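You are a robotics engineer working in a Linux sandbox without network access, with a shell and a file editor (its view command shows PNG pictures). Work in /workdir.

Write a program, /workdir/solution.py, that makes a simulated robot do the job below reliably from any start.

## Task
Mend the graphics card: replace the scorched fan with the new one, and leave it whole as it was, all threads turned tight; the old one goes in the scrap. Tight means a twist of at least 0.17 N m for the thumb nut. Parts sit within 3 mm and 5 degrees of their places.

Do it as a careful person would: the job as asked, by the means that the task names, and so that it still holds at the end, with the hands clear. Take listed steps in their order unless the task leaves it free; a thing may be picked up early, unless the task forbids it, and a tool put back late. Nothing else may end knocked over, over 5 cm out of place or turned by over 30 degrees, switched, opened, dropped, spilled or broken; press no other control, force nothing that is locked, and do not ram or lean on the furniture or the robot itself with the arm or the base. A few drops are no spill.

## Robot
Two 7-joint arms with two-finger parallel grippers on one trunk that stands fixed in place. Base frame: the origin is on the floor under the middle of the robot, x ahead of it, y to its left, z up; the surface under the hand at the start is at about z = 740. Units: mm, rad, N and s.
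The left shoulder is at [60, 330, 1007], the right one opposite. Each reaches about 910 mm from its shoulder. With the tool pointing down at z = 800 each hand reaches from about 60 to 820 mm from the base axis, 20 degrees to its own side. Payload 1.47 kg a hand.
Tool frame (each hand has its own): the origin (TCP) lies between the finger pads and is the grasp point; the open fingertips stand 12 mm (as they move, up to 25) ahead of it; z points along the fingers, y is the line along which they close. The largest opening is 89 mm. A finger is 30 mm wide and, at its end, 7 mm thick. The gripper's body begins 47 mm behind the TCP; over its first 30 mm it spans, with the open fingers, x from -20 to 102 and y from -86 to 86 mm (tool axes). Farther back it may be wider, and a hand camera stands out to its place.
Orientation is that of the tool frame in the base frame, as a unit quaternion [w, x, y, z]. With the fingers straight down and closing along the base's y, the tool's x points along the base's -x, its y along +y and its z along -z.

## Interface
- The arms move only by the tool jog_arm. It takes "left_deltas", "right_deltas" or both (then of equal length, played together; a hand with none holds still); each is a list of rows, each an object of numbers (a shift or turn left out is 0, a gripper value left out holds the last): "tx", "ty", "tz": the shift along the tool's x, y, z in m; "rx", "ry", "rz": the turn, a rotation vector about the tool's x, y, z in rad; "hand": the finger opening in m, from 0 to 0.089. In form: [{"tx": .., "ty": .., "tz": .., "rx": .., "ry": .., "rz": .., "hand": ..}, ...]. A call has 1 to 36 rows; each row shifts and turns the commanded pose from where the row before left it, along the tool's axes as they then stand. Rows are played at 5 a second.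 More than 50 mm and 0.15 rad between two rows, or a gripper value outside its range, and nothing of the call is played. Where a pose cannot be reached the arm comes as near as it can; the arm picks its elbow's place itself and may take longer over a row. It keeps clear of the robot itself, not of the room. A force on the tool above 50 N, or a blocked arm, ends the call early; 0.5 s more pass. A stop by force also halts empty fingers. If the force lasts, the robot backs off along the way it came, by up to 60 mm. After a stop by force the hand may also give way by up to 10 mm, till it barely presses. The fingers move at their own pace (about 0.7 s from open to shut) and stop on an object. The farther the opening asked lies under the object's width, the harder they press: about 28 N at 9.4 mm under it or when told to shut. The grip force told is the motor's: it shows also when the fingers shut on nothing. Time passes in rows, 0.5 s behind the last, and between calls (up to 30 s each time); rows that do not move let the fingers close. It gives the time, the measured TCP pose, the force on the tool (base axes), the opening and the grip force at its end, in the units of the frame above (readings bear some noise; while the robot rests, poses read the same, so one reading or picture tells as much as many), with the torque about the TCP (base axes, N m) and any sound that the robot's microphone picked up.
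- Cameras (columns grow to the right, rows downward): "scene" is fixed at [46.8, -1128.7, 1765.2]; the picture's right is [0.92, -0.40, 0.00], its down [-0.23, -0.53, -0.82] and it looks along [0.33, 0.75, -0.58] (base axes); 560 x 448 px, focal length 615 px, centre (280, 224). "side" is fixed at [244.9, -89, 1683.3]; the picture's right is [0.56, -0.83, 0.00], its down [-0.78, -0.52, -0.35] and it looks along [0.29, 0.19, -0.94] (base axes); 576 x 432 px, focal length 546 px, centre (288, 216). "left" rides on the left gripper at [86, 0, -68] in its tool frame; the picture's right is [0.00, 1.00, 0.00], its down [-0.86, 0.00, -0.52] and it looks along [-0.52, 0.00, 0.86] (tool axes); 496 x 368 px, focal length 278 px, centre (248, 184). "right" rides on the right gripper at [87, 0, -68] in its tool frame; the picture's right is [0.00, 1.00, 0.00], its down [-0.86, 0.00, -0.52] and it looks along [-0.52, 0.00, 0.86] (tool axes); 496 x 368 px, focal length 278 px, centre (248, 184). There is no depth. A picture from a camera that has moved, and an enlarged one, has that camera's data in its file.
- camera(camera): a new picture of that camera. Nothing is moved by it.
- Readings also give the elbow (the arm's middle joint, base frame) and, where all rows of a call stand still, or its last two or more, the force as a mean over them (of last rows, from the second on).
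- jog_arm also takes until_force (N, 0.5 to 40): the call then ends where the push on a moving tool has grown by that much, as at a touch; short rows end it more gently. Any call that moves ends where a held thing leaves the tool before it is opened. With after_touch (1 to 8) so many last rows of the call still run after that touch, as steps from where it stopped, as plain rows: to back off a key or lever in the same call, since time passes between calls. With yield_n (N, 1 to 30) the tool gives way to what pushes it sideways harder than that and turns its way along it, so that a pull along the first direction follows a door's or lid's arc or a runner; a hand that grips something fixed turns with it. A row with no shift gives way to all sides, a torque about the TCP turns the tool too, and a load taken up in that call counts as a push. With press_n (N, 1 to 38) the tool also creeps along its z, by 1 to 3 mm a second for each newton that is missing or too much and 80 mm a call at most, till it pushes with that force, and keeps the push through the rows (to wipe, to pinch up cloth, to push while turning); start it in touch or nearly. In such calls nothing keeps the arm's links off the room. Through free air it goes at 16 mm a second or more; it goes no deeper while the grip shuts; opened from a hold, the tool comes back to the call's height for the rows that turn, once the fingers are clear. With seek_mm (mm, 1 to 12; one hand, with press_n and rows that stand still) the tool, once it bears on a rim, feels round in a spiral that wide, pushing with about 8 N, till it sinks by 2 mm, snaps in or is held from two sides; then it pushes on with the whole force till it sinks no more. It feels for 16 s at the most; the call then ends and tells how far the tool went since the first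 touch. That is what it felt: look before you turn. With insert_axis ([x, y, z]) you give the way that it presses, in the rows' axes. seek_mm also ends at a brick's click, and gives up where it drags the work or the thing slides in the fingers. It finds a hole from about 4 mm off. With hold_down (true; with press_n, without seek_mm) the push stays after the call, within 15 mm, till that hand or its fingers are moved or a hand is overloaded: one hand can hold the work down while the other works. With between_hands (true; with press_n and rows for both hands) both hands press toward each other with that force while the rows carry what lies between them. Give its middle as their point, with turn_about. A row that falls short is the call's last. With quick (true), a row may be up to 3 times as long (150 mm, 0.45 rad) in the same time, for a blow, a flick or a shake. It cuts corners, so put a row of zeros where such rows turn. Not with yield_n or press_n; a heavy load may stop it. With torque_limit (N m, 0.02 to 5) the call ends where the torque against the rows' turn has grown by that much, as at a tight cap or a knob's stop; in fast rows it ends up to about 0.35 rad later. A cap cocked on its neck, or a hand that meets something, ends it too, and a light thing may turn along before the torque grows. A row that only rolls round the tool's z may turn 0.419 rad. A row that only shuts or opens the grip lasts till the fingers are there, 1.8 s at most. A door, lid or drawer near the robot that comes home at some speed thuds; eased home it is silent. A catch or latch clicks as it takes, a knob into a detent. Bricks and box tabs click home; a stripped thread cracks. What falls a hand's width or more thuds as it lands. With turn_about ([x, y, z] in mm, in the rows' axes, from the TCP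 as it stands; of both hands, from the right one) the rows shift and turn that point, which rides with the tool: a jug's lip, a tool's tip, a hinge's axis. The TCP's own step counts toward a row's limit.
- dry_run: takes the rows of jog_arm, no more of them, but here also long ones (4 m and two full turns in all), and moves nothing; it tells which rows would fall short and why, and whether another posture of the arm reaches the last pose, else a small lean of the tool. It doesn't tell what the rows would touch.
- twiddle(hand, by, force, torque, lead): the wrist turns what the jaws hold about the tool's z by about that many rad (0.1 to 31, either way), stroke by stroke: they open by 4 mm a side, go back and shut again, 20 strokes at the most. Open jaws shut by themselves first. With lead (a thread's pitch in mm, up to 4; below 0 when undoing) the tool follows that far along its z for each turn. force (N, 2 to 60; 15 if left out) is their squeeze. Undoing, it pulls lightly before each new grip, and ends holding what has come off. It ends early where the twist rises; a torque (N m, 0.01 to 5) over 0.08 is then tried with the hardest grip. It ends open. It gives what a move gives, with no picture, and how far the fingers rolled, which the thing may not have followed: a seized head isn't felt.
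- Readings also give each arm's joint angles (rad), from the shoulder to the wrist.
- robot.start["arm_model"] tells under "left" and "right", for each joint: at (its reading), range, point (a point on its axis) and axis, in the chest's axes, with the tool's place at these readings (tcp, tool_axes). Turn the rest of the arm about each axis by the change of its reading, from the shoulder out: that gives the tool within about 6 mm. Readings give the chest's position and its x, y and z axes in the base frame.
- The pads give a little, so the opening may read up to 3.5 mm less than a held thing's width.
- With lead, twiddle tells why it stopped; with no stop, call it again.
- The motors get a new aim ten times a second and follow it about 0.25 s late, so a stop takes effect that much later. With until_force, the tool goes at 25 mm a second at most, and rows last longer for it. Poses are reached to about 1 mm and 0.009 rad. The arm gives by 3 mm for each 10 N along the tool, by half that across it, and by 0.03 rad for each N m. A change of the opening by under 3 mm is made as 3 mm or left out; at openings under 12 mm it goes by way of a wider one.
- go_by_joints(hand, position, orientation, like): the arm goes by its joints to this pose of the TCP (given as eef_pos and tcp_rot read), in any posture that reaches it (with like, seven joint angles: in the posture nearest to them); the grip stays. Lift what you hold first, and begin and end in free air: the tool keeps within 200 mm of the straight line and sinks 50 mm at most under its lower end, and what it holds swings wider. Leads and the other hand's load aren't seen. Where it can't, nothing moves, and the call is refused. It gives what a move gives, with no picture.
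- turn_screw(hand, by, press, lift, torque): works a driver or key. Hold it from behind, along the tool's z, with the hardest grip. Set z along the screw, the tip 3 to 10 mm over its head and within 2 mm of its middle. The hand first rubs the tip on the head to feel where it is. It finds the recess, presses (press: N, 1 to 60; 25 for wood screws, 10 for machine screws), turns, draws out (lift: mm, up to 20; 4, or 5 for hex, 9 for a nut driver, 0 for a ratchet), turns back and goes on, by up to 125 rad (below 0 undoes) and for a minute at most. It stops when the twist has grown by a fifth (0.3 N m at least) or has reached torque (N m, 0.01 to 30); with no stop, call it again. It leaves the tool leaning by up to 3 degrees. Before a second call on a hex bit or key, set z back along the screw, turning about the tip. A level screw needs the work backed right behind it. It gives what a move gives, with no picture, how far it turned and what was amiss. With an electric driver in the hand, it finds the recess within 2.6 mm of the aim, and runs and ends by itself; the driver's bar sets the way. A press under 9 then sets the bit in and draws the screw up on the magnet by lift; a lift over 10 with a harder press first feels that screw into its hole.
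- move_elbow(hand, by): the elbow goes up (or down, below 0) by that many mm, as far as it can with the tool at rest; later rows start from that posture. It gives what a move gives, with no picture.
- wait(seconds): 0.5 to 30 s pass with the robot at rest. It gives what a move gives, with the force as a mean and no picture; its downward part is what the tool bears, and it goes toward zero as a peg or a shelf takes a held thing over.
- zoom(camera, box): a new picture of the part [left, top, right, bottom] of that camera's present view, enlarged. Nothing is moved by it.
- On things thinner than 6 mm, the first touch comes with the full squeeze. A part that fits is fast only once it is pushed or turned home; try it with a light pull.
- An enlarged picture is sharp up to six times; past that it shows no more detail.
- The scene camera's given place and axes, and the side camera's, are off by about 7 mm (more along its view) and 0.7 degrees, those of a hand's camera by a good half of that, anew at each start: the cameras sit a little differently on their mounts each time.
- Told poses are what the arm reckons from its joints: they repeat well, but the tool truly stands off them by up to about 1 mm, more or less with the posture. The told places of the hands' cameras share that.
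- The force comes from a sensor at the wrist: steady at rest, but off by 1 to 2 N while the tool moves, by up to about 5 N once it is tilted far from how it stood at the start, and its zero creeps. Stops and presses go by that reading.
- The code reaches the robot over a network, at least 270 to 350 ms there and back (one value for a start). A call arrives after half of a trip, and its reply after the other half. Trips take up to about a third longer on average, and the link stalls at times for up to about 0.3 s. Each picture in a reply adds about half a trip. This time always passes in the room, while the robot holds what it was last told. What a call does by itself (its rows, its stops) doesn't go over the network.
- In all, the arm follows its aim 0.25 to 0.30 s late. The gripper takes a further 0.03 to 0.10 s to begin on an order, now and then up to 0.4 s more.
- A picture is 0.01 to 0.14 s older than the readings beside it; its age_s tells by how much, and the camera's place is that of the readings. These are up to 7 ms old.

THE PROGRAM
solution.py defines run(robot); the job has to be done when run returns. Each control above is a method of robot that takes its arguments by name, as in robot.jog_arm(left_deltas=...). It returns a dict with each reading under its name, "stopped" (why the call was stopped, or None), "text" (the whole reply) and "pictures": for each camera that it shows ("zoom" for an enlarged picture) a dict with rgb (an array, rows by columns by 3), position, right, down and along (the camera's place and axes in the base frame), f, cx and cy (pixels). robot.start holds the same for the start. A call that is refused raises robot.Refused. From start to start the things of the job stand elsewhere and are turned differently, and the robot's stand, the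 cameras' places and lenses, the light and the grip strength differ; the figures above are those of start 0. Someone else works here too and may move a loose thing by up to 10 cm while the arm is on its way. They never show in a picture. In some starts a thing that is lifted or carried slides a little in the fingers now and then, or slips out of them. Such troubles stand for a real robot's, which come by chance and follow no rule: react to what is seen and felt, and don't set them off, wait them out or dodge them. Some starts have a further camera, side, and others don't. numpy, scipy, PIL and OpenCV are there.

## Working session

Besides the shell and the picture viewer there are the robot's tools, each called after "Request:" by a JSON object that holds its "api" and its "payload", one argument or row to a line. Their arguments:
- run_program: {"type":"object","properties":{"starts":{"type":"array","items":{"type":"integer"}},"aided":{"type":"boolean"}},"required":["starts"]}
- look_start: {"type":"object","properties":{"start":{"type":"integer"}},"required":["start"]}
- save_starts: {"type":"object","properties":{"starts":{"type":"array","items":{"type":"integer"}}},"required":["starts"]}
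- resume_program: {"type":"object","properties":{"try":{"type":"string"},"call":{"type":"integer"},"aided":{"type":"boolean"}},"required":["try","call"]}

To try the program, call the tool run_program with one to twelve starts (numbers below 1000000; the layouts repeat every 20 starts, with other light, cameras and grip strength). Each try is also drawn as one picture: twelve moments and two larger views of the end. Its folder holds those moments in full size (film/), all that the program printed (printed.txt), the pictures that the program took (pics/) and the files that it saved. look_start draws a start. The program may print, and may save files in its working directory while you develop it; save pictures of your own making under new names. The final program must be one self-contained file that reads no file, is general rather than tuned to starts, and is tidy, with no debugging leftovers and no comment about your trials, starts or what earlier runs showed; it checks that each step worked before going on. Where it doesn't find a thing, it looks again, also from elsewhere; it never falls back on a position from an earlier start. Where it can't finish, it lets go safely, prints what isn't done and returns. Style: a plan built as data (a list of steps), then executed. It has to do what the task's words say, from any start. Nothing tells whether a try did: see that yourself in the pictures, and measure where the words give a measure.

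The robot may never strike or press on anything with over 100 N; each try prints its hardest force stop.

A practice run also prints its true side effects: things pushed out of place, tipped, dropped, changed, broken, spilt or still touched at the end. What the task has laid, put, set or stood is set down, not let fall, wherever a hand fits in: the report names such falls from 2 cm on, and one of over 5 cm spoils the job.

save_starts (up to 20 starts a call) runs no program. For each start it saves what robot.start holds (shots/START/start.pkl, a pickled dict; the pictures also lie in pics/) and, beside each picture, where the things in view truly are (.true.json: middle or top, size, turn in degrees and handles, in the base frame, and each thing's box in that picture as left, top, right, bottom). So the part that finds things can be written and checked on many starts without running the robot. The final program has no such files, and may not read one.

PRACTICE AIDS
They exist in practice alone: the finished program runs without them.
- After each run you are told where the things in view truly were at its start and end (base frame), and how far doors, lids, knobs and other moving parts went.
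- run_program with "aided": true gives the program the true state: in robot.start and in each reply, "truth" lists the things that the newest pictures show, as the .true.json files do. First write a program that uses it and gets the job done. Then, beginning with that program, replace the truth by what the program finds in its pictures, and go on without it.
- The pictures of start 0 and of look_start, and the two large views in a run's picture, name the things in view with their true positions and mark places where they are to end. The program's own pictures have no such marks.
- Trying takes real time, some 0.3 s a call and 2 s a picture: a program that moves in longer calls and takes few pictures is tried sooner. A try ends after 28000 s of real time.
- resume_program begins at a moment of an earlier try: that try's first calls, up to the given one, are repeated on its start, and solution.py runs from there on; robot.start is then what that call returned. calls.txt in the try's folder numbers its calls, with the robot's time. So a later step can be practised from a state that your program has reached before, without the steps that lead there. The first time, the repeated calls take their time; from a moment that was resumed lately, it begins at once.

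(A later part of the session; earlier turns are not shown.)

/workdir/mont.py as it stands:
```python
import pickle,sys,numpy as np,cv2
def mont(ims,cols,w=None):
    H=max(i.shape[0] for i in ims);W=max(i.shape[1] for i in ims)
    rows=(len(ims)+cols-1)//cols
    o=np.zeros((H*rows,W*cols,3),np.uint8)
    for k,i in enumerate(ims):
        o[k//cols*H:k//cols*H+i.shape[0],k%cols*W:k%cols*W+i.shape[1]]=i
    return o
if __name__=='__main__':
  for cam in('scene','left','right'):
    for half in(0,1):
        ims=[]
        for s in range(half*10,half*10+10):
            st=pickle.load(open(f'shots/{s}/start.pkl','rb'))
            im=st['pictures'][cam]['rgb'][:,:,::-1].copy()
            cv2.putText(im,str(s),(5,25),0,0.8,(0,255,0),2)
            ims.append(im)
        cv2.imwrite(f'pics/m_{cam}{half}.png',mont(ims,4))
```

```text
truly, at the start (base frame, mm): graphics card middle [577.0, 175.0, 769.0], turned -111.0 degrees; fan shroud middle [578.0, 173.0, 784.0], turned -111.0 degrees; fan middle [783.0, 117.0, 750.0], turned 103.0 degrees; fan middle [561.0, 129.0, 778.0], turned -111.0 degrees; thumb nut middle [539.0, 188.0, 794.0], turned -111.0 degrees; thumb nut middle [617.0, 158.0, 794.0], turned -111.0 degrees; scorched fan middle [595.0, 217.0, 778.0], turned -111.0 degrees; scrap top [606.0, -54.0, 744.0], turned 69.0 degrees; scrap tray middle [606.0, -54.0, 750.0], turned -111.0 degrees; key switch middle [620.0, -215.0, 748.0], turned -90.0 degrees; keypad circuit board middle [530.0, -315.0, 763.0], turned -90.0 degrees; key switch middle [620.0, -265.0, 748.0], turned -90.0 degrees; key switch middle [670.0, -215.0, 748.0], turned -90.0 degrees; key switch middle [670.0, -265.0, 748.0], turned -90.0 degrees; key switch middle [720.0, -215.0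, 748.0], turned -90.0 degrees; key switch middle [720.0, -265.0, 748.0], turned -90.0 degrees
truly, at the end (base frame, mm): graphics card middle [577.0, 175.0, 769.0], turned -111.0 degrees; fan shroud middle [578.0, 173.0, 784.0], turned -111.0 degrees; fan middle [783.0, 117.0, 750.0], turned 103.0 degrees; fan middle [561.0, 129.0, 778.0], turned -111.0 degrees; thumb nut middle [539.0, 188.0, 794.0], turned -111.0 degrees; thumb nut middle [617.0, 158.0, 794.0], turned -111.0 degrees; scorched fan middle [595.0, 217.0, 778.0], turned -111.0 degrees; scrap top [606.0, -54.0, 744.0], turned 69.0 degrees; scrap tray middle [606.0, -54.0, 750.0], turned -111.0 degrees; keypad circuit board middle [530.0, -315.0, 763.0], turned -90.0 degrees; switch plate middle [530.0, -485.0, 756.0], turned -90.0 degrees; plate rest middle [530.0, -485.0, 747.0], turned -90.0 degrees; key switch middle [620.0, -265.0, 748.0], turned -90.0 degrees; key switch middle [620.0, -215.0, 748.0], turned -90.0 degrees; leaflet middle [985.0, 163.0, 873.0], turned -80.0 degrees; key switch middle [670.0, -265.0, 748.0], turned -90.0 degrees
ger_force: 23.2 | joint angles: [1.744, 0.4, -1.674, 1.876, 0.414, 1.326, -0.042] | elbow: [92.9, 214.1, 1279.0]
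goj [ 1.26  0.47 -1.1   1.92  0.48  1.05 -0.41] 0.0 time_s: 17.6 | eef_pos: [559.3, 180.1, 899.8] | tcp_rot: [-0.001, 0.984, -0.18, -0.001] | wrist_force: [-0.1, -0.2, -0.3] | ft_torque: [0.01, -0.02, 0.0] | grip_width: 0.0 | finger_force: 23.3 | joint angles: [1.232, 0.445, -1.058, 1.92, 0.447, 1.04, -0.382] | elbow: [153.1, 203.9, 1260.0]
goj [ 1.12  0.5  -0.99  1.9   0.49  1.01 -1.55] 0.0 time_s: 20.5 | eef_pos: [575.9, 198.0, 880.5] | tcp_rot: [-0.001, 0.743, -0.67, -0.001] | wrist_force: [-0.2, -0.2, 0.3] | ft_torque: [0.03, -0.03, -0.01] | grip_width: 0.0 | finger_force: 23.0 | joint angles: [1.07, 0.464, -0.923, 1.899, 0.435, 0.997, -1.513] | elbow: [172.9, 210.0, 1255.0]
goj [ 1.22  0.49 -1.01  1.91  0.49  1.01  0.73] 0.0 time_s: 24.6 | eef_pos: [559.8, 156.3, 880.2] | tcp_rot: [-0.001, 0.934, 0.357, 0.001] | wrist_force: [-0.1, 0.2, -0.2] | ft_torque: [-0.03, -0.02, 0.0] | grip_width: 0.0 | finger_force: 22.8 | joint angles: [1.199, 0.476, -0.976, 1.913, 0.466, 1.002, 0.745] | elbow: [158.9, 196.1, 1254.1]
goj [ 1.26  0.48 -1.05  2.06  0.53  0.91 -0.45] 0.0 time_s: 27.6 | eef_pos: [541.0, 187.6, 850.0] | tcp_rot: [0.0, 0.983, -0.182, 0.0] | wrist_force: [-0.2, -0.2, 0.2] | ft_torque: [0.02, -0.03, 0.0] | grip_width: 0.0 | finger_force: 22.5 | joint angles: [1.216, 0.447, -0.998, 2.058, 0.485, 0.892, -0.421] | elbow: [154.2, 203.1, 1258.9]
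goj [ 1.16  0.47 -1.07  1.68  0.43  1.25  0.13] 0.0 time_s: 29.8 | eef_pos: [588.1, 174.8, 970.1] | tcp_rot: [-0.002, 0.998, 0.067, 0.0] | wrist_force: [0.4, 0.0, -0.3] | ft_torque: [0.01, 0.07, -0.01] | grip_width: 0.0 | finger_force: 22.8 | joint angles: [1.176, 0.489, -1.096, 1.674, 0.45, 1.262, 0.12] | elbow: [163.9, 201.0, 1253.9]
goj [ 1.19  0.48 -1.06  1.79  0.46  1.14 -1.98] 0.0 time_s: 33.8 | eef_pos: [578.2, 173.5, 929.7] | tcp_rot: [0.0, -0.555, 0.832, 0.001] | wrist_force: [0.1, 0.1, 0.1] | ft_torque: [-0.01, 0.0, 0.01] | grip_width: 0.0 | finger_force: 22.9 | joint angles: [1.136, 0.442, -0.983, 1.792, 0.401, 1.127, -1.946] | elbow: [162.9, 210.8, 1260.2]
goj [ 1.19  0.48 -1.06  1.79  0.46  1.14  1.22] 0.0 time_s: 39.0 | eef_pos: [578.3, 172.7, 930.2] | tcp_rot: [0.0, 0.816, 0.578, -0.001] | wrist_force: [-0.2, 0.2, 0.0] | ft_torque: [-0.03, -0.04, 0.0] | grip_width: 0.0 | finger_force: 22.7 | joint angles: [1.164, 0.459, -1.023, 1.792, 0.431, 1.134, 1.232] | elbow: [161.9, 206.1, 1258.1]

start 26: the program ran to its end; ended at 48 s after 22 calls; force stops 0; side effects: none; picture: runs/015_start26/film.png
truly, at the start (base frame, mm): graphics card middle [418.0, 194.0, 769.0], turned -95.0 degrees; fan shroud middle [420.0, 193.0, 784.0], turned -95.0 degrees; fan middle [570.0, 193.0, 750.0], turned 118.0 degrees; fan middle [416.0, 146.0, 778.0], turned -95.0 degrees; thumb nut middle [379.0, 197.0, 794.0], turned -95.0 degrees; thumb nut middle [462.0, 189.0, 794.0], turned -95.0 degrees; scorched fan middle [425.0, 240.0, 778.0], turned -95.0 degrees; scrap top [490.0, -62.0, 744.0], turned 108.0 degrees; scrap tray middle [490.0, -62.0, 750.0], turned -72.0 degrees; key switch middle [470.0, -215.0, 748.0], turned -90.0 degrees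; key switch middle [420.0, -215.0, 748.0], turned -90.0 degrees; key switch middle [520.0, -215.0, 748.0], turned -90.0 degrees; gold knob middle [575.0, -240.0, 748.0], turned -90.0 degrees; key switch middle [470.0, -265.0, 748.0], turned -90.0 degrees; key switch middle [420.0, -265.0, 748.0], turned -90.0 degrees; key switch middle [520.0, -265.0, 748.0], turned -90.0 degrees
truly, at the end (base frame, mm): graphics card middle [447.0, 237.0, 769.0], turned -100.0 degrees; fan shroud middle [449.0, 236.0, 784.0], turned -100.0 degrees; fan middle [570.0, 193.0, 750.0], turned 118.0 degrees; fan middle [440.0, 189.0, 778.0], turned -100.0 degrees; thumb nut middle [407.0, 244.0, 794.0], turned -100.0 degrees; thumb nut middle [490.0, 229.0, 794.0], turned -100.0 degrees; scorched fan middle [457.0, 282.0, 778.0], turned -100.0 degrees; scrap top [490.0, -62.0, 744.0], turned 108.0 degrees; keypad circuit board middle [330.0, -315.0, 763.0], turned -90.0 degrees; board rest middle [330.0, -315.0, 747.0], turned -90.0 degrees; key switch middle [420.0, -265.0, 748.0], turned -90.0 degrees; scrap tray middle [490.0, -62.0, 750.0], turned -72.0 degrees; key switch middle [470.0, -265.0, 748.0], turned -90.0 degrees; macro pad case middle [472.0, -400.0, 750.0], turned -90.0 degrees; key switch middle [420.0, -215.0, 748.0], turned -90.0 degrees; switch plate middle [330.0, -485.0, 756.0], turned -90.0 degrees
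idth: 0.0 | finger_force: 22.5 | joint angles: [1.747, 0.4, -1.676, 1.876, 0.408, 1.325, -0.042] | elbow: [92.0, 214.1, 1278.8]
goj [-0.68 -0.49  1.01  2.49  0.5   0.99 -0.11] 0.0 time_s: 20.1 | eef_pos: [399.4, 194.9, 900.1] | tcp_rot: [0.0, 0.999, -0.044, -0.001] | wrist_force: [-0.1, 0.0, 0.3] | ft_torque: [0.0, -0.01, 0.0] | grip_width: 0.0 | finger_force: 22.5 | joint angles: [-0.641, -0.463, 0.976, 2.494, 0.464, 0.974, -0.079] | elbow: [1.9, 232.9, 1281.9]
goj [-0.82 -0.46  1.1   2.51  0.52  0.92 -1.28] 0.0 time_s: 23.0 | eef_pos: [410.8, 215.8, 880.1] | tcp_rot: [0.001, 0.828, -0.56, -0.002] | wrist_force: [0.1, -0.2, -0.2] | ft_torque: [0.03, 0.02, 0.0] | grip_width: 0.0 | finger_force: 22.0 | joint angles: [-0.764, -0.417, 1.056, 2.512, 0.468, 0.906, -1.239] | elbow: [23.1, 230.9, 1285.1]
goj [-0.79 -0.45  1.18  2.47  0.52  0.92  1.03] 0.0 time_s: 27.2 | eef_pos: [406.9, 171.9, 880.0] | tcp_rot: [-0.001, 0.875, 0.484, -0.001] | wrist_force: [0.2, 0.3, 0.3] | ft_torque: [-0.03, 0.04, 0.0] | grip_width: 0.0 | finger_force: 23.3 | joint angles: [-0.775, -0.429, 1.171, 2.468, 0.503, 0.916, 1.049] | elbow: [20.0, 222.9, 1282.0]
goj [ 2.45  0.46 -2.03  2.62  0.57  0.83 -0.13] 0.0 time_s: 32.3 | eef_pos: [380.1, 196.7, 850.2] | tcp_rot: [0.0, 0.999, -0.043, 0.001] | wrist_force: [-0.1, 0.0, 0.0] | ft_torque: [0.0, -0.01, 0.0] | grip_width: 0.0 | finger_force: 22.8 | joint angles: [2.403, 0.504, -1.991, 2.611, 0.625, 0.853, -0.168] | elbow: [1.1, 212.1, 1273.9]
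goj [-0.78 -0.5   0.98  2.28  0.44  1.19  0.38] 0.0 time_s: 37.5 | eef_pos: [429.5, 197.5, 970.0] | tcp_rot: [0.0, 0.979, 0.206, 0.0] | wrist_force: [0.3, -0.1, -0.2] | ft_torque: [0.02, 0.04, 0.0] | grip_width: 0.0 | finger_force: 22.4 | joint angles: [-0.733, -0.473, 0.949, 2.283, 0.414, 1.18, 0.412] | elbow: [10.1, 227.0, 1282.1]
goj [-0.76 -0.48  1.03  2.38  0.47  1.08 -1.71] 0.0 time_s: 41.4 | eef_pos: [420.0, 193.0, 929.4] | tcp_rot: [-0.002, -0.665, 0.747, 0.001] | wrist_force: [-0.1, -0.1, 0.2] | ft_torque: [0.02, -0.01, 0.0] | grip_width: 0.0 | finger_force: 23.1 | joint angles: [-0.7, -0.44, 0.984, 2.382, 0.421, 1.058, -1.665] | elbow: [13.0, 233.0, 1284.8]
goj [ 2.38  0.49 -2.11  2.38  0.47  1.08  1.49] 0.0 time_s: 46.9 | eef_pos: [420.2, 193.3, 929.8] | tcp_rot: [0.0, 0.728, 0.685, 0.001] | wrist_force: [-0.4, -0.2, 0.0] | ft_torque: [0.02, -0.06, 0.0] | grip_width: 0.0 | finger_force: 22.9 | joint angles: [2.311, 0.543, -2.058, 2.374, 0.534, 1.107, 1.436] | elbow: [5.8, 202.0, 1271.0]

start 27: the program ran to its end; ended at 41 s after 22 calls; force stops 0; side effects: none; picture: runs/015_start27/film.png
truly, at the start (base frame, mm): graphics card middle [612.0, 174.0, 769.0], turned -55.0 degrees; fan shroud middle [614.0, 175.0, 784.0], turned -55.0 degrees; fan middle [720.0, 385.0, 750.0], turned 15.0 degrees; fan middle [641.0, 136.0, 778.0], turned -55.0 degrees; thumb nut middle [579.0, 150.0, 794.0], turned -55.0 degrees; thumb nut middle [648.0, 199.0, 794.0], turned -55.0 degrees; scorched fan middle [586.0, 213.0, 778.0], turned -55.0 degrees; scrap top [563.0, -50.0, 744.0], turned 122.0 degrees; scrap tray middle [563.0, -50.0, 750.0], turned -58.0 degrees; key switch middle [570.0, -165.0, 748.0], turned -90.0 degrees;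 key switch middle [620.0, -165.0, 748.0], turned -90.0 degrees; key switch middle [570.0, -215.0, 748.0], turned -90.0 degrees; keypad circuit board middle [480.0, -265.0, 763.0], turned -90.0 degrees; board rest middle [480.0, -265.0, 747.0], turned -90.0 degrees; key switch middle [620.0, -215.0, 748.0], turned -90.0 degrees; key switch middle [670.0, -165.0, 748.0], turned -90.0 degrees
truly, at the end (base frame, mm): graphics card middle [612.0, 174.0, 769.0], turned -55.0 degrees; fan shroud middle [614.0, 175.0, 784.0], turned -55.0 degrees; fan middle [720.0, 385.0, 750.0], turned 15.0 degrees; fan middle [641.0, 136.0, 778.0], turned -55.0 degrees; thumb nut middle [579.0, 150.0, 794.0], turned -55.0 degrees; thumb nut middle [648.0, 199.0, 794.0], turned -55.0 degrees; scorched fan middle [586.0, 213.0, 778.0], turned -55.0 degrees; scrap top [563.0, -50.0, 744.0], turned 122.0 degrees; leaflet middle [847.0, 93.0, 873.0], turned -93.0 degrees; scrap tray middle [563.0, -50.0, 750.0], turned -58.0 degrees; keypad circuit board middle [480.0, -265.0, 763.0], turned -90.0 degrees; board rest middle [480.0, -265.0, 747.0], turned -90.0 degrees; switch plate middle [480.0, -435.0, 756.0], turned -90.0 degrees; plate rest middle [480.0, -435.0, 747.0], turned -90.0 degrees; key switch middle [570.0, -215.0, 748.0], turned -90.0 degrees; key switch middle [620.0, -165.0, 748.0], turned -90.0 degrees
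 0.0 | finger_force: 22.9 | joint angles: [1.738, 0.401, -1.669, 1.873, 0.414, 1.332, -0.042] | elbow: [92.9, 213.2, 1279.0]
goj [ 1.04  0.54 -0.9   1.74  0.47  1.1   0.61] 0.0 time_s: 18.9 | eef_pos: [597.8, 163.5, 899.6] | tcp_rot: [-0.002, 0.954, 0.3, -0.001] | wrist_force: [-0.1, 0.4, -0.6] | ft_torque: [-0.04, -0.02, 0.0] | grip_width: 0.0 | finger_force: 22.5 | joint angles: [1.012, 0.522, -0.855, 1.737, 0.435, 1.087, 0.625] | elbow: [187.0, 201.9, 1244.1]
goj [ 1.04  0.53 -0.91  1.82  0.48  1.03 -0.55] 0.0 time_s: 21.9 | eef_pos: [591.6, 186.8, 880.2] | tcp_rot: [0.0, 0.97, -0.243, 0.0] | wrist_force: [0.3, 0.4, 0.0] | ft_torque: [-0.06, 0.04, 0.0] | grip_width: 0.0 | finger_force: 22.9 | joint angles: [0.986, 0.497, -0.836, 1.82, 0.429, 1.016, -0.515] | elbow: [186.9, 208.9, 1248.1]
goj [ 0.93  0.61 -0.78  1.65  0.47  1.08  1.73] 0.0 time_s: 26.0 | eef_pos: [617.8, 150.2, 880.2] | tcp_rot: [0.002, 0.655, 0.756, -0.001] | wrist_force: [-0.2, 0.3, -0.1] | ft_torque: [-0.04, -0.04, 0.0] | grip_width: 0.0 | finger_force: 22.3 | joint angles: [0.918, 0.597, -0.757, 1.653, 0.459, 1.075, 1.738] | elbow: [208.0, 196.1, 1228.1]
goj [ 1.06  0.56 -0.85  1.85  0.51  0.96  0.6 ] 0.0 time_s: 28.9 | eef_pos: [581.1, 151.9, 850.1] | tcp_rot: [0.001, 0.955, 0.298, 0.001] | wrist_force: [0.0, 0.0, -0.3] | ft_torque: [0.0, -0.01, 0.0] | grip_width: 0.0 | finger_force: 22.5 | joint angles: [1.031, 0.541, -0.805, 1.852, 0.475, 0.948, 0.62] | elbow: [186.1, 193.1, 1239.0]
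goj [ 0.97  0.52 -0.92  1.54  0.43  1.29  1.1 ] 0.0 time_s: 31.2 | eef_pos: [619.0, 184.2, 970.4] | tcp_rot: [0.0, 0.849, 0.528, 0.001] | wrist_force: [0.1, 0.4, -0.7] | ft_torque: [-0.05, 0.02, 0.0] | grip_width: 0.0 | finger_force: 22.6 | joint angles: [0.974, 0.529, -0.934, 1.543, 0.435, 1.288, 1.098] | elbow: [193.0, 209.1, 1243.8]
goj [ 0.98  0.54 -0.89  1.63  0.45  1.18 -1.  ] 0.0 time_s: 35.2 | eef_pos: [613.8, 174.8, 929.8] | tcp_rot: [-0.001, 0.88, -0.475, 0.0] | wrist_force: [0.2, 0.3, 0.0] | ft_torque: [-0.04, 0.04, 0.01] | grip_width: 0.0 | finger_force: 22.5 | joint angles: [0.935, 0.515, -0.824, 1.634, 0.401, 1.171, -0.972] | elbow: [195.0, 212.0, 1243.9]
goj [ 0.98  0.54 -0.89  1.63  0.45  1.18  2.2 ] 0.0 time_s: 40.4 | eef_pos: [614.0, 174.8, 930.1] | tcp_rot: [0.0, 0.449, 0.893, 0.001] | wrist_force: [0.0, 0.2, -0.2] | ft_torque: [-0.03, -0.01, 0.0] | grip_width: 0.0 | finger_force: 23.1 | joint angles: [0.979, 0.541, -0.887, 1.632, 0.445, 1.183, 2.199] | elbow: [194.0, 204.0, 1241.1]

start 28: the program ran to its end; ended at 39 s after 22 calls; force stops 0; side effects: none; picture: runs/015_start28/film.png
truly, at the start (base frame, mm): graphics card middle [706.0, 129.0, 769.0], turned -90.0 degrees; fan shroud middle [708.0, 128.0, 784.0], turned -90.0 degrees; fan middle [556.0, 94.0, 750.0], turned 21.0 degrees; fan middle [708.0, 81.0, 778.0], turned -90.0 degrees; thumb nut middle [666.0, 127.0, 794.0], turned -90.0 degrees; thumb nut middle [750.0, 128.0, 794.0], turned -90.0 degrees; scorched fan middle [707.0, 175.0, 778.0], turned -90.0 degrees; scrap top [597.0, -124.0, 744.0], turned 86.0 degrees; scrap tray middle [597.0, -124.0, 750.0], turned -94.0 degrees; key switch middle [570.0, -215.0, 748.0], turned -90.0 degrees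; key switch middle [620.0, -215.0, 748.0], turned -90.0 degrees; key switch middle [570.0, -265.0, 748.0], turned -90.0 degrees; keypad circuit board middle [480.0, -315.0, 763.0], turned -90.0 degrees; key switch middle [620.0, -265.0, 748.0], turned -90.0 degrees; key switch middle [670.0, -215.0, 748.0], turned -90.0 degrees; key switch middle [670.0, -265.0, 748.0], turned -90.0 degrees
truly, at the end (base frame, mm): graphics card middle [706.0, 129.0, 769.0], turned -90.0 degrees; fan shroud middle [708.0, 128.0, 784.0], turned -90.0 degrees; fan middle [556.0, 94.0, 750.0], turned 21.0 degrees; fan middle [708.0, 81.0, 778.0], turned -90.0 degrees; thumb nut middle [666.0, 127.0, 794.0], turned -90.0 degrees; thumb nut middle [750.0, 128.0, 794.0], turned -90.0 degrees; scorched fan middle [707.0, 175.0, 778.0], turned -90.0 degrees; scrap top [597.0, -124.0, 744.0], turned 86.0 degrees; leaflet middle [922.0, 177.0, 873.0], turned -92.0 degrees; keypad circuit board middle [480.0, -315.0, 763.0], turned -90.0 degrees; board rest middle [480.0, -315.0, 747.0], turned -90.0 degrees; scrap tray middle [597.0, -124.0, 750.0], turned -94.0 degrees; switch plate middle [480.0, -485.0, 756.0], turned -90.0 degrees; plate rest middle [480.0, -485.0, 747.0], turned -90.0 degrees; key switch middle [570.0, -265.0, 748.0], turned -90.0 degrees; key switch middle [570.0, -215.0, 748.0], turned -90.0 degrees
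: 0.0 | finger_force: 22.5 | joint angles: [1.737, 0.401, -1.669, 1.873, 0.414, 1.332, -0.044] | elbow: [92.9, 213.2, 1279.1]
goj [ 0.66  0.81 -0.58  1.17  0.43  1.28  0.1 ] 0.0 time_s: 17.5 | eef_pos: [688.1, 128.1, 900.0] | tcp_rot: [0.001, 1.0, 0.001, -0.001] | wrist_force: [-0.2, 0.0, -0.5] | ft_torque: [0.0, -0.03, 0.0] | grip_width: 0.0 | finger_force: 22.9 | joint angles: [0.651, 0.806, -0.567, 1.166, 0.419, 1.279, 0.11] | elbow: [270.0, 206.2, 1178.1]
goj [ 0.62  0.83 -0.57  1.19  0.44  1.24 -1.04] 0.0 time_s: 20.3 | eef_pos: [696.6, 150.0, 880.0] | tcp_rot: [0.0, 0.853, -0.522, -0.001] | wrist_force: [-0.1, 0.1, -0.2] | ft_torque: [-0.02, -0.02, 0.0] | grip_width: 0.0 | finger_force: 22.5 | joint angles: [0.588, 0.819, -0.511, 1.185, 0.389, 1.234, -1.012] | elbow: [277.9, 214.9, 1173.9]
goj [ 0.64  0.89 -0.54  1.08  0.43  1.28  1.25] 0.0 time_s: 24.3 | eef_pos: [696.1, 105.3, 879.7] | tcp_rot: [0.0, 0.853, 0.523, 0.0] | wrist_force: [-0.2, 0.4, -0.3] | ft_torque: [-0.06, -0.03, 0.01] | grip_width: 0.0 | finger_force: 22.4 | joint angles: [0.632, 0.883, -0.525, 1.077, 0.417, 1.279, 1.251] | elbow: [282.0, 201.0, 1158.3]
goj [ 0.73  0.79 -0.6   1.37  0.46  1.12  0.07] 0.0 time_s: 27.1 | eef_pos: [668.6, 127.9, 849.7] | tcp_rot: [0.0, 1.0, 0.0, -0.002] | wrist_force: [-0.2, 0.5, -0.5] | ft_torque: [-0.07, -0.03, 0.0] | grip_width: 0.0 | finger_force: 22.7 | joint angles: [0.714, 0.784, -0.571, 1.365, 0.438, 1.122, 0.084] | elbow: [259.0, 196.0, 1183.2]
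goj [ 0.45  0.98 -0.5   0.61  0.41  1.61  0.67] 0.0 time_s: 29.6 | eef_pos: [716.7, 132.9, 970.7] | tcp_rot: [0.002, 0.969, 0.249, 0.0] | wrist_force: [-0.3, 0.0, -0.3] | ft_torque: [-0.01, -0.03, 0.0] | grip_width: 0.0 | finger_force: 23.0 | joint angles: [0.45, 0.969, -0.483, 0.627, 0.394, 1.6, 0.677] | elbow: [311.9, 234.9, 1135.0]
goj [ 0.56  0.89 -0.54  0.92  0.42  1.42 -1.46] 0.0 time_s: 33.5 | eef_pos: [708.0, 128.3, 929.7] | tcp_rot: [-0.001, -0.696, 0.718, 0.001] | wrist_force: [0.6, 0.0, -1.0] | ft_torque: [0.0, 0.08, 0.0] | grip_width: 0.0 | finger_force: 23.0 | joint angles: [0.552, 0.887, -0.52, 0.915, 0.4, 1.424, -1.461] | elbow: [291.9, 217.9, 1157.1]
goj [ 0.56  0.89 -0.54  0.92  0.42  1.42  1.74] 0.0 time_s: 38.5 | eef_pos: [708.0, 127.7, 929.8] | tcp_rot: [0.001, 0.696, 0.718, 0.001] | wrist_force: [-0.2, 0.6, -0.5] | ft_torque: [-0.09, -0.03, 0.0] | grip_width: 0.0 | finger_force: 22.4 | joint angles: [0.562, 0.887, -0.536, 0.923, 0.412, 1.419, 1.738] | elbow: [290.9, 217.1, 1156.8]

start 29: the program ran to its end; ended at 38 s after 22 calls; force stops 0; side effects: none; picture: runs/015_start29/film.png
truly, at the start (base frame, mm): graphics card middle [481.0, 117.0, 769.0], turned -85.0 degrees; fan shroud middle [483.0, 116.0, 784.0], turned -85.0 degrees; fan middle [628.0, 147.0, 750.0], turned 78.0 degrees; fan middle [487.0, 69.0, 778.0], turned -85.0 degrees; thumb nut middle [441.0, 112.0, 794.0], turned -85.0 degrees; thumb nut middle [525.0, 120.0, 794.0], turned -85.0 degrees; scorched fan middle [478.0, 163.0, 778.0], turned -85.0 degrees; scrap top [589.0, -103.0, 744.0], turned 112.0 degrees; scrap tray middle [589.0, -103.0, 750.0], turned -68.0 degrees; key switch middle [520.0, -215.0, 748.0], turned -90.0 degrees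; key switch middle [570.0, -215.0, 748.0], turned -90.0 degrees; key switch middle [520.0, -265.0, 748.0], turned -90.0 degrees; keypad circuit board middle [430.0, -315.0, 763.0], turned -90.0 degrees; key switch middle [570.0, -265.0, 748.0], turned -90.0 degrees; key switch middle [620.0, -215.0, 748.0], turned -90.0 degrees; leaflet middle [814.0, 151.0, 873.0], turned -85.0 degrees
truly, at the end (base frame, mm): graphics card middle [481.0, 117.0, 769.0], turned -85.0 degrees; fan shroud middle [483.0, 116.0, 784.0], turned -85.0 degrees; fan middle [628.0, 147.0, 750.0], turned 78.0 degrees; fan middle [487.0, 69.0, 778.0], turned -85.0 degrees; thumb nut middle [441.0, 112.0, 794.0], turned -85.0 degrees; thumb nut middle [525.0, 120.0, 794.0], turned -85.0 degrees; scorched fan middle [478.0, 163.0, 778.0], turned -85.0 degrees; scrap top [589.0, -103.0, 744.0], turned 112.0 degrees; keypad circuit board middle [430.0, -315.0, 763.0], turned -90.0 degrees; scrap tray middle [589.0, -103.0, 750.0], turned -68.0 degrees; switch plate middle [430.0, -485.0, 756.0], turned -90.0 degrees; key switch middle [520.0, -265.0, 748.0], turned -90.0 degrees; leaflet middle [814.0, 151.0, 873.0], turned -85.0 degrees; plate rest middle [430.0, -485.0, 747.0], turned -90.0 degrees; key switch middle [520.0, -215.0, 748.0], turned -90.0 degrees; key switch middle [570.0, -265.0, 748.0], turned -90.0 degrees
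0] | grip_width: 0.0 | finger_force: 22.6 | joint angles: [1.737, 0.4, -1.663, 1.871, 0.407, 1.33, -0.04] | elbow: [92.8, 212.8, 1278.9]
goj [ 1.91  0.41 -1.51  2.18  0.49  1.    0.21] 0.0 time_s: 16.7 | eef_pos: [463.0, 114.6, 899.5] | tcp_rot: [0.0, 0.999, 0.044, -0.001] | wrist_force: [0.0, 0.4, 0.0] | ft_torque: [-0.05, 0.01, 0.0] | grip_width: 0.0 | finger_force: 23.1 | joint angles: [1.906, 0.393, -1.503, 2.176, 0.475, 0.993, 0.223] | elbow: [71.1, 204.0, 1275.9]
goj [ 1.83  0.41 -1.46  2.22  0.52  0.94 -0.96] 0.0 time_s: 19.5 | eef_pos: [469.5, 137.0, 880.1] | tcp_rot: [0.001, 0.874, -0.486, -0.002] | wrist_force: [-0.1, 0.1, 0.1] | ft_torque: [-0.01, -0.02, 0.0] | grip_width: 0.0 | finger_force: 22.7 | joint angles: [1.806, 0.367, -1.431, 2.217, 0.461, 0.93, -0.92] | elbow: [84.1, 209.0, 1278.0]
goj [ 1.73  0.43 -1.3   2.12  0.51  0.96  1.34] 0.0 time_s: 23.5 | eef_pos: [473.4, 92.6, 879.9] | tcp_rot: [0.0, 0.829, 0.559, -0.001] | wrist_force: [-0.2, 0.0, -0.1] | ft_torque: [-0.01, -0.02, 0.0] | grip_width: 0.0 | finger_force: 22.9 | joint angles: [1.721, 0.414, -1.283, 2.124, 0.494, 0.956, 1.347] | elbow: [90.0, 191.8, 1268.9]
goj [ 1.87  0.42 -1.4   2.29  0.56  0.86  0.19] 0.0 time_s: 26.4 | eef_pos: [443.3, 112.3, 849.9] | tcp_rot: [0.001, 0.999, 0.044, -0.001] | wrist_force: [-0.2, 0.1, 0.1] | ft_torque: [-0.02, -0.03, 0.0] | grip_width: 0.0 | finger_force: 23.3 | joint angles: [1.859, 0.391, -1.379, 2.292, 0.527, 0.845, 0.213] | elbow: [75.1, 199.9, 1273.9]
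goj [ 1.86  0.41 -1.57  1.98  0.44  1.2   0.7 ] 0.0 time_s: 28.4 | eef_pos: [491.3, 121.3, 970.6] | tcp_rot: [0.0, 0.958, 0.288, 0.0] | wrist_force: [0.1, 0.0, 0.1] | ft_torque: [0.01, 0.0, 0.01] | grip_width: 0.0 | finger_force: 22.6 | joint angles: [1.859, 0.4, -1.567, 1.977, 0.431, 1.196, 0.71] | elbow: [77.9, 206.1, 1277.0]
goj [ 1.84  0.41 -1.5   2.07  0.47  1.09 -1.39] 0.0 time_s: 32.2 | eef_pos: [483.1, 116.0, 930.4] | tcp_rot: [-0.001, 0.727, -0.686, 0.0] | wrist_force: [-0.1, 0.1, -0.1] | ft_torque: [-0.01, -0.01, 0.0] | grip_width: 0.0 | finger_force: 22.8 | joint angles: [1.831, 0.351, -1.466, 2.073, 0.4, 1.065, -1.344] | elbow: [83.1, 214.0, 1280.0]
goj [ 1.84  0.41 -1.5   2.07  0.47  1.09  1.81] 0.0 time_s: 37.1 | eef_pos: [482.5, 116.0, 929.9] | tcp_rot: [0.0, 0.664, 0.748, 0.0] | wrist_force: [-0.1, 0.2, 0.1] | ft_torque: [-0.03, -0.01, 0.0] | grip_width: 0.0 | finger_force: 22.4 | joint angles: [1.841, 0.412, -1.499, 2.07, 0.468, 1.089, 1.808] | elbow: [78.1, 200.0, 1274.0]
```

```bash
cd /workdir && ls && cat lib0.py && cat solution.py && cat mm.py
```

```text
kin.py
lib0.py
mm.py
mont.py
pics
runs
shots
solution.py
start0
t.py
tab.py
import math
import numpy as np
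import cv2
from scipy.spatial.transform import Rotation as Rot

def quat_R(q):
    return Rot.from_quat([q[1], q[2], q[3], q[0]]).as_matrix()

def down(yaw, pitch=0.0):
    """yaw 0: tool x along -x; pitch>0 turns about the tool's y"""
    base = np.array([[-1., 0, 0], [0, 1, 0], [0, 0, -1]])
    return Rot.from_euler('z', yaw).as_matrix() @ base @ Rot.from_euler('y', pitch).as_matrix()

def project(pic, P):
    d = np.asarray(P, float) - np.asarray(pic['position'])
    z = d @ np.asarray(pic['along'])
    return np.stack([pic['cx'] + pic['f'] * (d @ np.asarray(pic['right'])) / z,
                     pic['cy'] + pic['f'] * (d @ np.asarray(pic['down'])) / z], -1)

class Arm:
    def __init__(s, robot, hand):
        s.robot, s.hand = robot, hand
        s.take(robot.start)
    def take(s, r):
        s.r = r
        s.p = np.array(r[s.hand + '_eef_pos'], float)
        s.R = quat_R(r[s.hand + '_tcp_rot'])
        return r
    def rows(s, p, R=None, step=40., turn=0.14, hand=None):
        R = s.R if R is None else R
        d = np.asarray(p, float) - s.p
        rv = Rot.from_matrix(s.R.T @ R).as_rotvec()
        n = max(1, math.ceil(np.linalg.norm(d) / step), math.ceil(np.linalg.norm(rv) / turn))
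        out = []
        cur = s.R
        for i in range(n):
            t = cur.T @ d / n / 1000
            row = dict(tx=t[0], ty=t[1], tz=t[2], rx=rv[0]/n, ry=rv[1]/n, rz=rv[2]/n)
            if hand is not None: row['hand'] = hand / 1000
            out.append({k: float(v) for k, v in row.items()})
            cur = cur @ Rot.from_rotvec(rv / n).as_matrix()
        return out
    def jog(s, rows, **k):
        return s.take(s.robot.jog_arm(**{s.hand + '_deltas': rows}, **k))
    def go(s, p, R=None, step=40., turn=0.14, hand=None, **k):
        rows = s.rows(p, R, step, turn, hand)
        for i in range(0, len(rows), 36):
            r = s.jog(rows[i:i+36], **k)
            if r['stopped']: break
        print('go', np.round(p, 1), '->', s.p, r['stopped'], r[s.hand+'_wrist_force'], r[s.hand+'_grip_width'], r['time_s'])
        return r

from scipy.optimize import least_squares

def fk(m, q):
    R = np.eye(3); t = np.zeros(3); pts = []; axs = []
    for a0, p, a, qi in zip(m['at'], m['point'], m['axis'], q):
        p = np.array(p); a = np.array(a) / np.linalg.norm(a)
        pts.append(R @ p + t); axs.append(R @ a)
        Ri = Rot.from_rotvec(a * (qi - a0)).as_matrix()
        t = t + R @ (p - Ri @ p); R = R @ Ri
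    up = np.array([0, 0, 1007.])
    return R @ np.array(m['tcp']) + t + up, R @ np.array(m['tool_axes']).T, np.array(pts) + up, np.array(axs)

def ik(m, p, R, lean, q0):
    lo, hi = np.array(m['range']).T
    def res(q):
        pp, RR, pts, axs = fk(m, q)
        return np.r_[pp - p, 200 * Rot.from_matrix(R.T @ RR).as_rotvec(), 20 * (axs[3][2] - lean), 0.1 * (q - q0)]
    s = least_squares(res, np.clip(q0, lo + .06, hi - .06), bounds=(lo + .05, hi - .05))
    return s.x, np.linalg.norm(s.fun[:6])

def brief(r, hand='left'):
    return ' | '.join(l.replace(hand + '_', '') for l in r['text'].split('\n') if not l.startswith(('right' if hand=='left' else 'left','chest','hardest','stops so')) and 'joints allow' not in l)

def truth(r, names):
    return [(t['name'], t['centre'], t['yaw'], t['tilt']) for t in r['truth'] if t['name'] in names]

def Rq(R):
    x, y, z, w = Rot.from_matrix(R).as_quat()
    return [float(w), float(x), float(y), float(z)]

def goj(A, p, R, lean=0.35, q0=(1.0, 0.45, -0.7, 2, 0.4, 0.8, 0)):
    q, e = ik(A.robot.start['arm_model'][A.hand], np.array(p, float), R, lean, np.array(q0))
    r = A.take(A.robot.go_by_joints(hand=A.hand, position=[float(v) for v in p], orientation=Rq(R), like=[float(v) for v in q]))
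    print('goj', np.round(q, 2), round(e, 1), brief(r, A.hand))
    return r

Q0 = (1.4, 0.45, -1.0, 2.2, 0.4, 0.8, 0)
def settle(L, p, R, n=2):
    for i in range(n):
        L.go(p, R)
def setdown(L, zmin, w):
    r = L.jog([{'tz': 0.002}] * int((L.p[2] - zmin) / 2), until_force=2)
    print('setdown', brief(r)[:120], r['stopped'])
    L.jog([{'hand': w / 1000}])
    L.go(L.p + [0, 0, 60])
def T(r, *n):
    print(truth(r, n or ('thumb nut', 'graphics card', 'fan', 'scorched fan', 'fan shroud')))
def F(r):
    ex = [l for l in r['text'].split('\n') if not l.startswith(('left', 'right', 'chest', 'time_s', 'hardest', 'stops so', 'stopped'))]
    return r['left_eef_pos'], r.get('left_mean force', r['left_wrist_force']), r['left_ft_torque'], r['left_grip_width'], ex, (r['stopped'] or '')[:60]
def pos(r, name, near):
    c = [t for t in r['truth'] if t['name'] == name]
    t = min(c, key=lambda t: np.linalg.norm(np.array(t['centre'][:2]) - near[:2]))
    return t['centre'][:2], t['yaw']
import math
import numpy as np
import cv2
from scipy.spatial.transform import Rotation as Rot

def quat_R(q):
    return Rot.from_quat([q[1], q[2], q[3], q[0]]).as_matrix()

def down(yaw, pitch=0.0):
    """yaw 0: tool x along -x; pitch>0 turns about the tool's y"""
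    base = np.array([[-1., 0, 0], [0, 1, 0], [0, 0, -1]])
    return Rot.from_euler('z', yaw).as_matrix() @ base @ Rot.from_euler('y', pitch).as_matrix()

def project(pic, P):
    d = np.asarray(P, float) - np.asarray(pic['position'])
    z = d @ np.asarray(pic['along'])
    return np.stack([pic['cx'] + pic['f'] * (d @ np.asarray(pic['right'])) / z,
                     pic['cy'] + pic['f'] * (d @ np.asarray(pic['down'])) / z], -1)

class Arm:
    def __init__(s, robot, hand):
        s.robot, s.hand = robot, hand
        s.take(robot.start)
    def take(s, r):
        s.r = r
        s.p = np.array(r[s.hand + '_eef_pos'], float)
        s.R = quat_R(r[s.hand + '_tcp_rot'])
        return r
    def rows(s, p, R=None, step=40., turn=0.14, hand=None):
        R = s.R if R is None else R
        d = np.asarray(p, float) - s.p
        rv = Rot.from_matrix(s.R.T @ R).as_rotvec()
        n = max(1, math.ceil(np.linalg.norm(d) / step), math.ceil(np.linalg.norm(rv) / turn))
        out = []
        cur = s.R
        for i in range(n):
            t = cur.T @ d / n / 1000
            row = dict(tx=t[0], ty=t[1], tz=t[2], rx=rv[0]/n, ry=rv[1]/n, rz=rv[2]/n)
            if hand is not None: row['hand'] = hand / 1000
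            out.append({k: float(v) for k, v in row.items()})
            cur = cur @ Rot.from_rotvec(rv / n).as_matrix()
        return out
    def jog(s, rows, **k):
        return s.take(s.robot.jog_arm(**{s.hand + '_deltas': rows}, **k))
    def go(s, p, R=None, step=40., turn=0.14, hand=None, **k):
        rows = s.rows(p, R, step, turn, hand)
        for i in range(0, len(rows), 36):
            r = s.jog(rows[i:i+36], **k)
            if r['stopped']: break
        print('go', np.round(p, 1), '->', s.p, r['stopped'], r[s.hand+'_wrist_force'], r[s.hand+'_grip_width'], r['time_s'])
        return r

from scipy.optimize import least_squares

def fk(m, q):
    R = np.eye(3); t = np.zeros(3); pts = []; axs = []
    for a0, p, a, qi in zip(m['at'], m['point'], m['axis'], q):
        p = np.array(p); a = np.array(a) / np.linalg.norm(a)
        pts.append(R @ p + t); axs.append(R @ a)
        Ri = Rot.from_rotvec(a * (qi - a0)).as_matrix()
        t = t + R @ (p - Ri @ p); R = R @ Ri
    up = np.array([0, 0, 1007.])
    return R @ np.array(m['tcp']) + t + up, R @ np.array(m['tool_axes']).T, np.array(pts) + up, np.array(axs)

def ik(m, p, R, lean, q0):
    lo, hi = np.array(m['range']).T
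    def res(q):
        pp, RR, pts, axs = fk(m, q)
        return np.r_[pp - p, 200 * Rot.from_matrix(R.T @ RR).as_rotvec(), 20 * (axs[3][2] - lean), 0.1 * (q - q0)]
    s = least_squares(res, np.clip(q0, lo + .06, hi - .06), bounds=(lo + .05, hi - .05))
    return s.x, np.linalg.norm(s.fun[:6])

def brief(r, hand='left'):
    return ' | '.join(l.replace(hand + '_', '') for l in r['text'].split('\n') if not l.startswith(('right' if hand=='left' else 'left','chest','hardest','stops so')) and 'joints allow' not in l)

def truth(r, names):
    return [(t['name'], t['centre'], t['yaw'], t['tilt']) for t in r['truth'] if t['name'] in names]

def Rq(R):
    x, y, z, w = Rot.from_matrix(R).as_quat()
    return [float(w), float(x), float(y), float(z)]

def goj(A, p, R, lean=0.35, q0=(1.0, 0.45, -0.7, 2, 0.4, 0.8, 0)):
    q, e = ik(A.robot.start['arm_model'][A.hand], np.array(p, float), R, lean, np.array(q0))
    r = A.take(A.robot.go_by_joints(hand=A.hand, position=[float(v) for v in p], orientation=Rq(R), like=[float(v) for v in q]))
    print('goj', np.round(q, 2), round(e, 1), brief(r, A.hand))
    return r

Q0 = (1.4, 0.45, -1.0, 2.2, 0.4, 0.8, 0)
def settle(L, p, R, n=2):
    for i in range(n):
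        L.go(p, R)
def setdown(L, zmin, w):
    r = L.jog([{'tz': 0.002}] * int((L.p[2] - zmin) / 2), until_force=2)
    print('setdown', brief(r)[:120], r['stopped'])
    L.jog([{'hand': w / 1000}])
    L.go(L.p + [0, 0, 60])
def T(r, *n):
    print(truth(r, n or ('thumb nut', 'graphics card', 'fan', 'scorched fan', 'fan shroud')))
def F(r):
    ex = [l for l in r['text'].split('\n') if not l.startswith(('left', 'right', 'chest', 'time_s', 'hardest', 'stops so', 'stopped'))]
    return r['left_eef_pos'], r.get('left_mean force', r['left_wrist_force']), r['left_ft_torque'], r['left_grip_width'], ex, (r['stopped'] or '')[:60]
def pos(r, name, near):
    c = [t for t in r['truth'] if t['name'] == name]
    t = min(c, key=lambda t: np.linalg.norm(np.array(t['centre'][:2]) - near[:2]))
    return t['centre'][:2], t['yaw']
import json
def run(robot):
    L = Arm(robot, 'left'); Rr = Arm(robot, 'right')
    Rr.go([380, -330, 1050])
    log = {}
    def snap(tag):
        r = robot.camera(camera='left')
        log[tag] = r['truth']
        return r
    L.jog([{'hand': 0}])
    goj(L, [540, 250, 1060], down(math.pi, 0.5), 0.4, (-1.0, -0.5, 1.0, 2.2, 0.4, 0.8, 0))
    r = snap('s0')
    goj(L, [540, 0, 1060], down(math.pi, 0.5), 0.4, Q0)
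    r2 = snap('s1')
    goj(L, [520, 200, 1020], down(math.pi, 0.0), 0.4, Q0)
    r3 = snap('s2')
    c, cy = pos(r, 'fan shroud', [500, 150]); c = np.array(c); cy = math.radians(cy)
    for dy, z, back in ((0, 900, 20), (-1.1, 880, 25), (1.1, 880, 25), (0, 850, 40), (0.5, 970, -10), (-1.6, 930, 0), (1.6, 930, 0)):
        R = down(cy + 1.5 * math.pi + dy)
        p = np.r_[c, z] - back * R[:, 0]
        try:
            goj(L, p, R, 0.4, Q0)
        except robot.Refused as e:
            print('refused', p, e); continue
        snap(f'c{dy}{z}')
    json.dump(log, open('truth.json', 'w'))
import sys,cv2,numpy as np
from mont import mont
out,cols,sc=sys.argv[1],int(sys.argv[2]),float(sys.argv[3])
ims=[]
for f in sys.argv[4:]:
    im=cv2.imread(f); im=cv2.resize(im,None,fx=sc,fy=sc,interpolation=cv2.INTER_CUBIC if sc>1 else cv2.INTER_AREA)
    cv2.putText(im,'/'.join(f.replace('runs/','').replace('/pics','').split('/')[-2:]),(3,12),0,0.4,(0,255,0),1); ims.append(im)
cv2.imwrite(out,mont(ims,cols))
```

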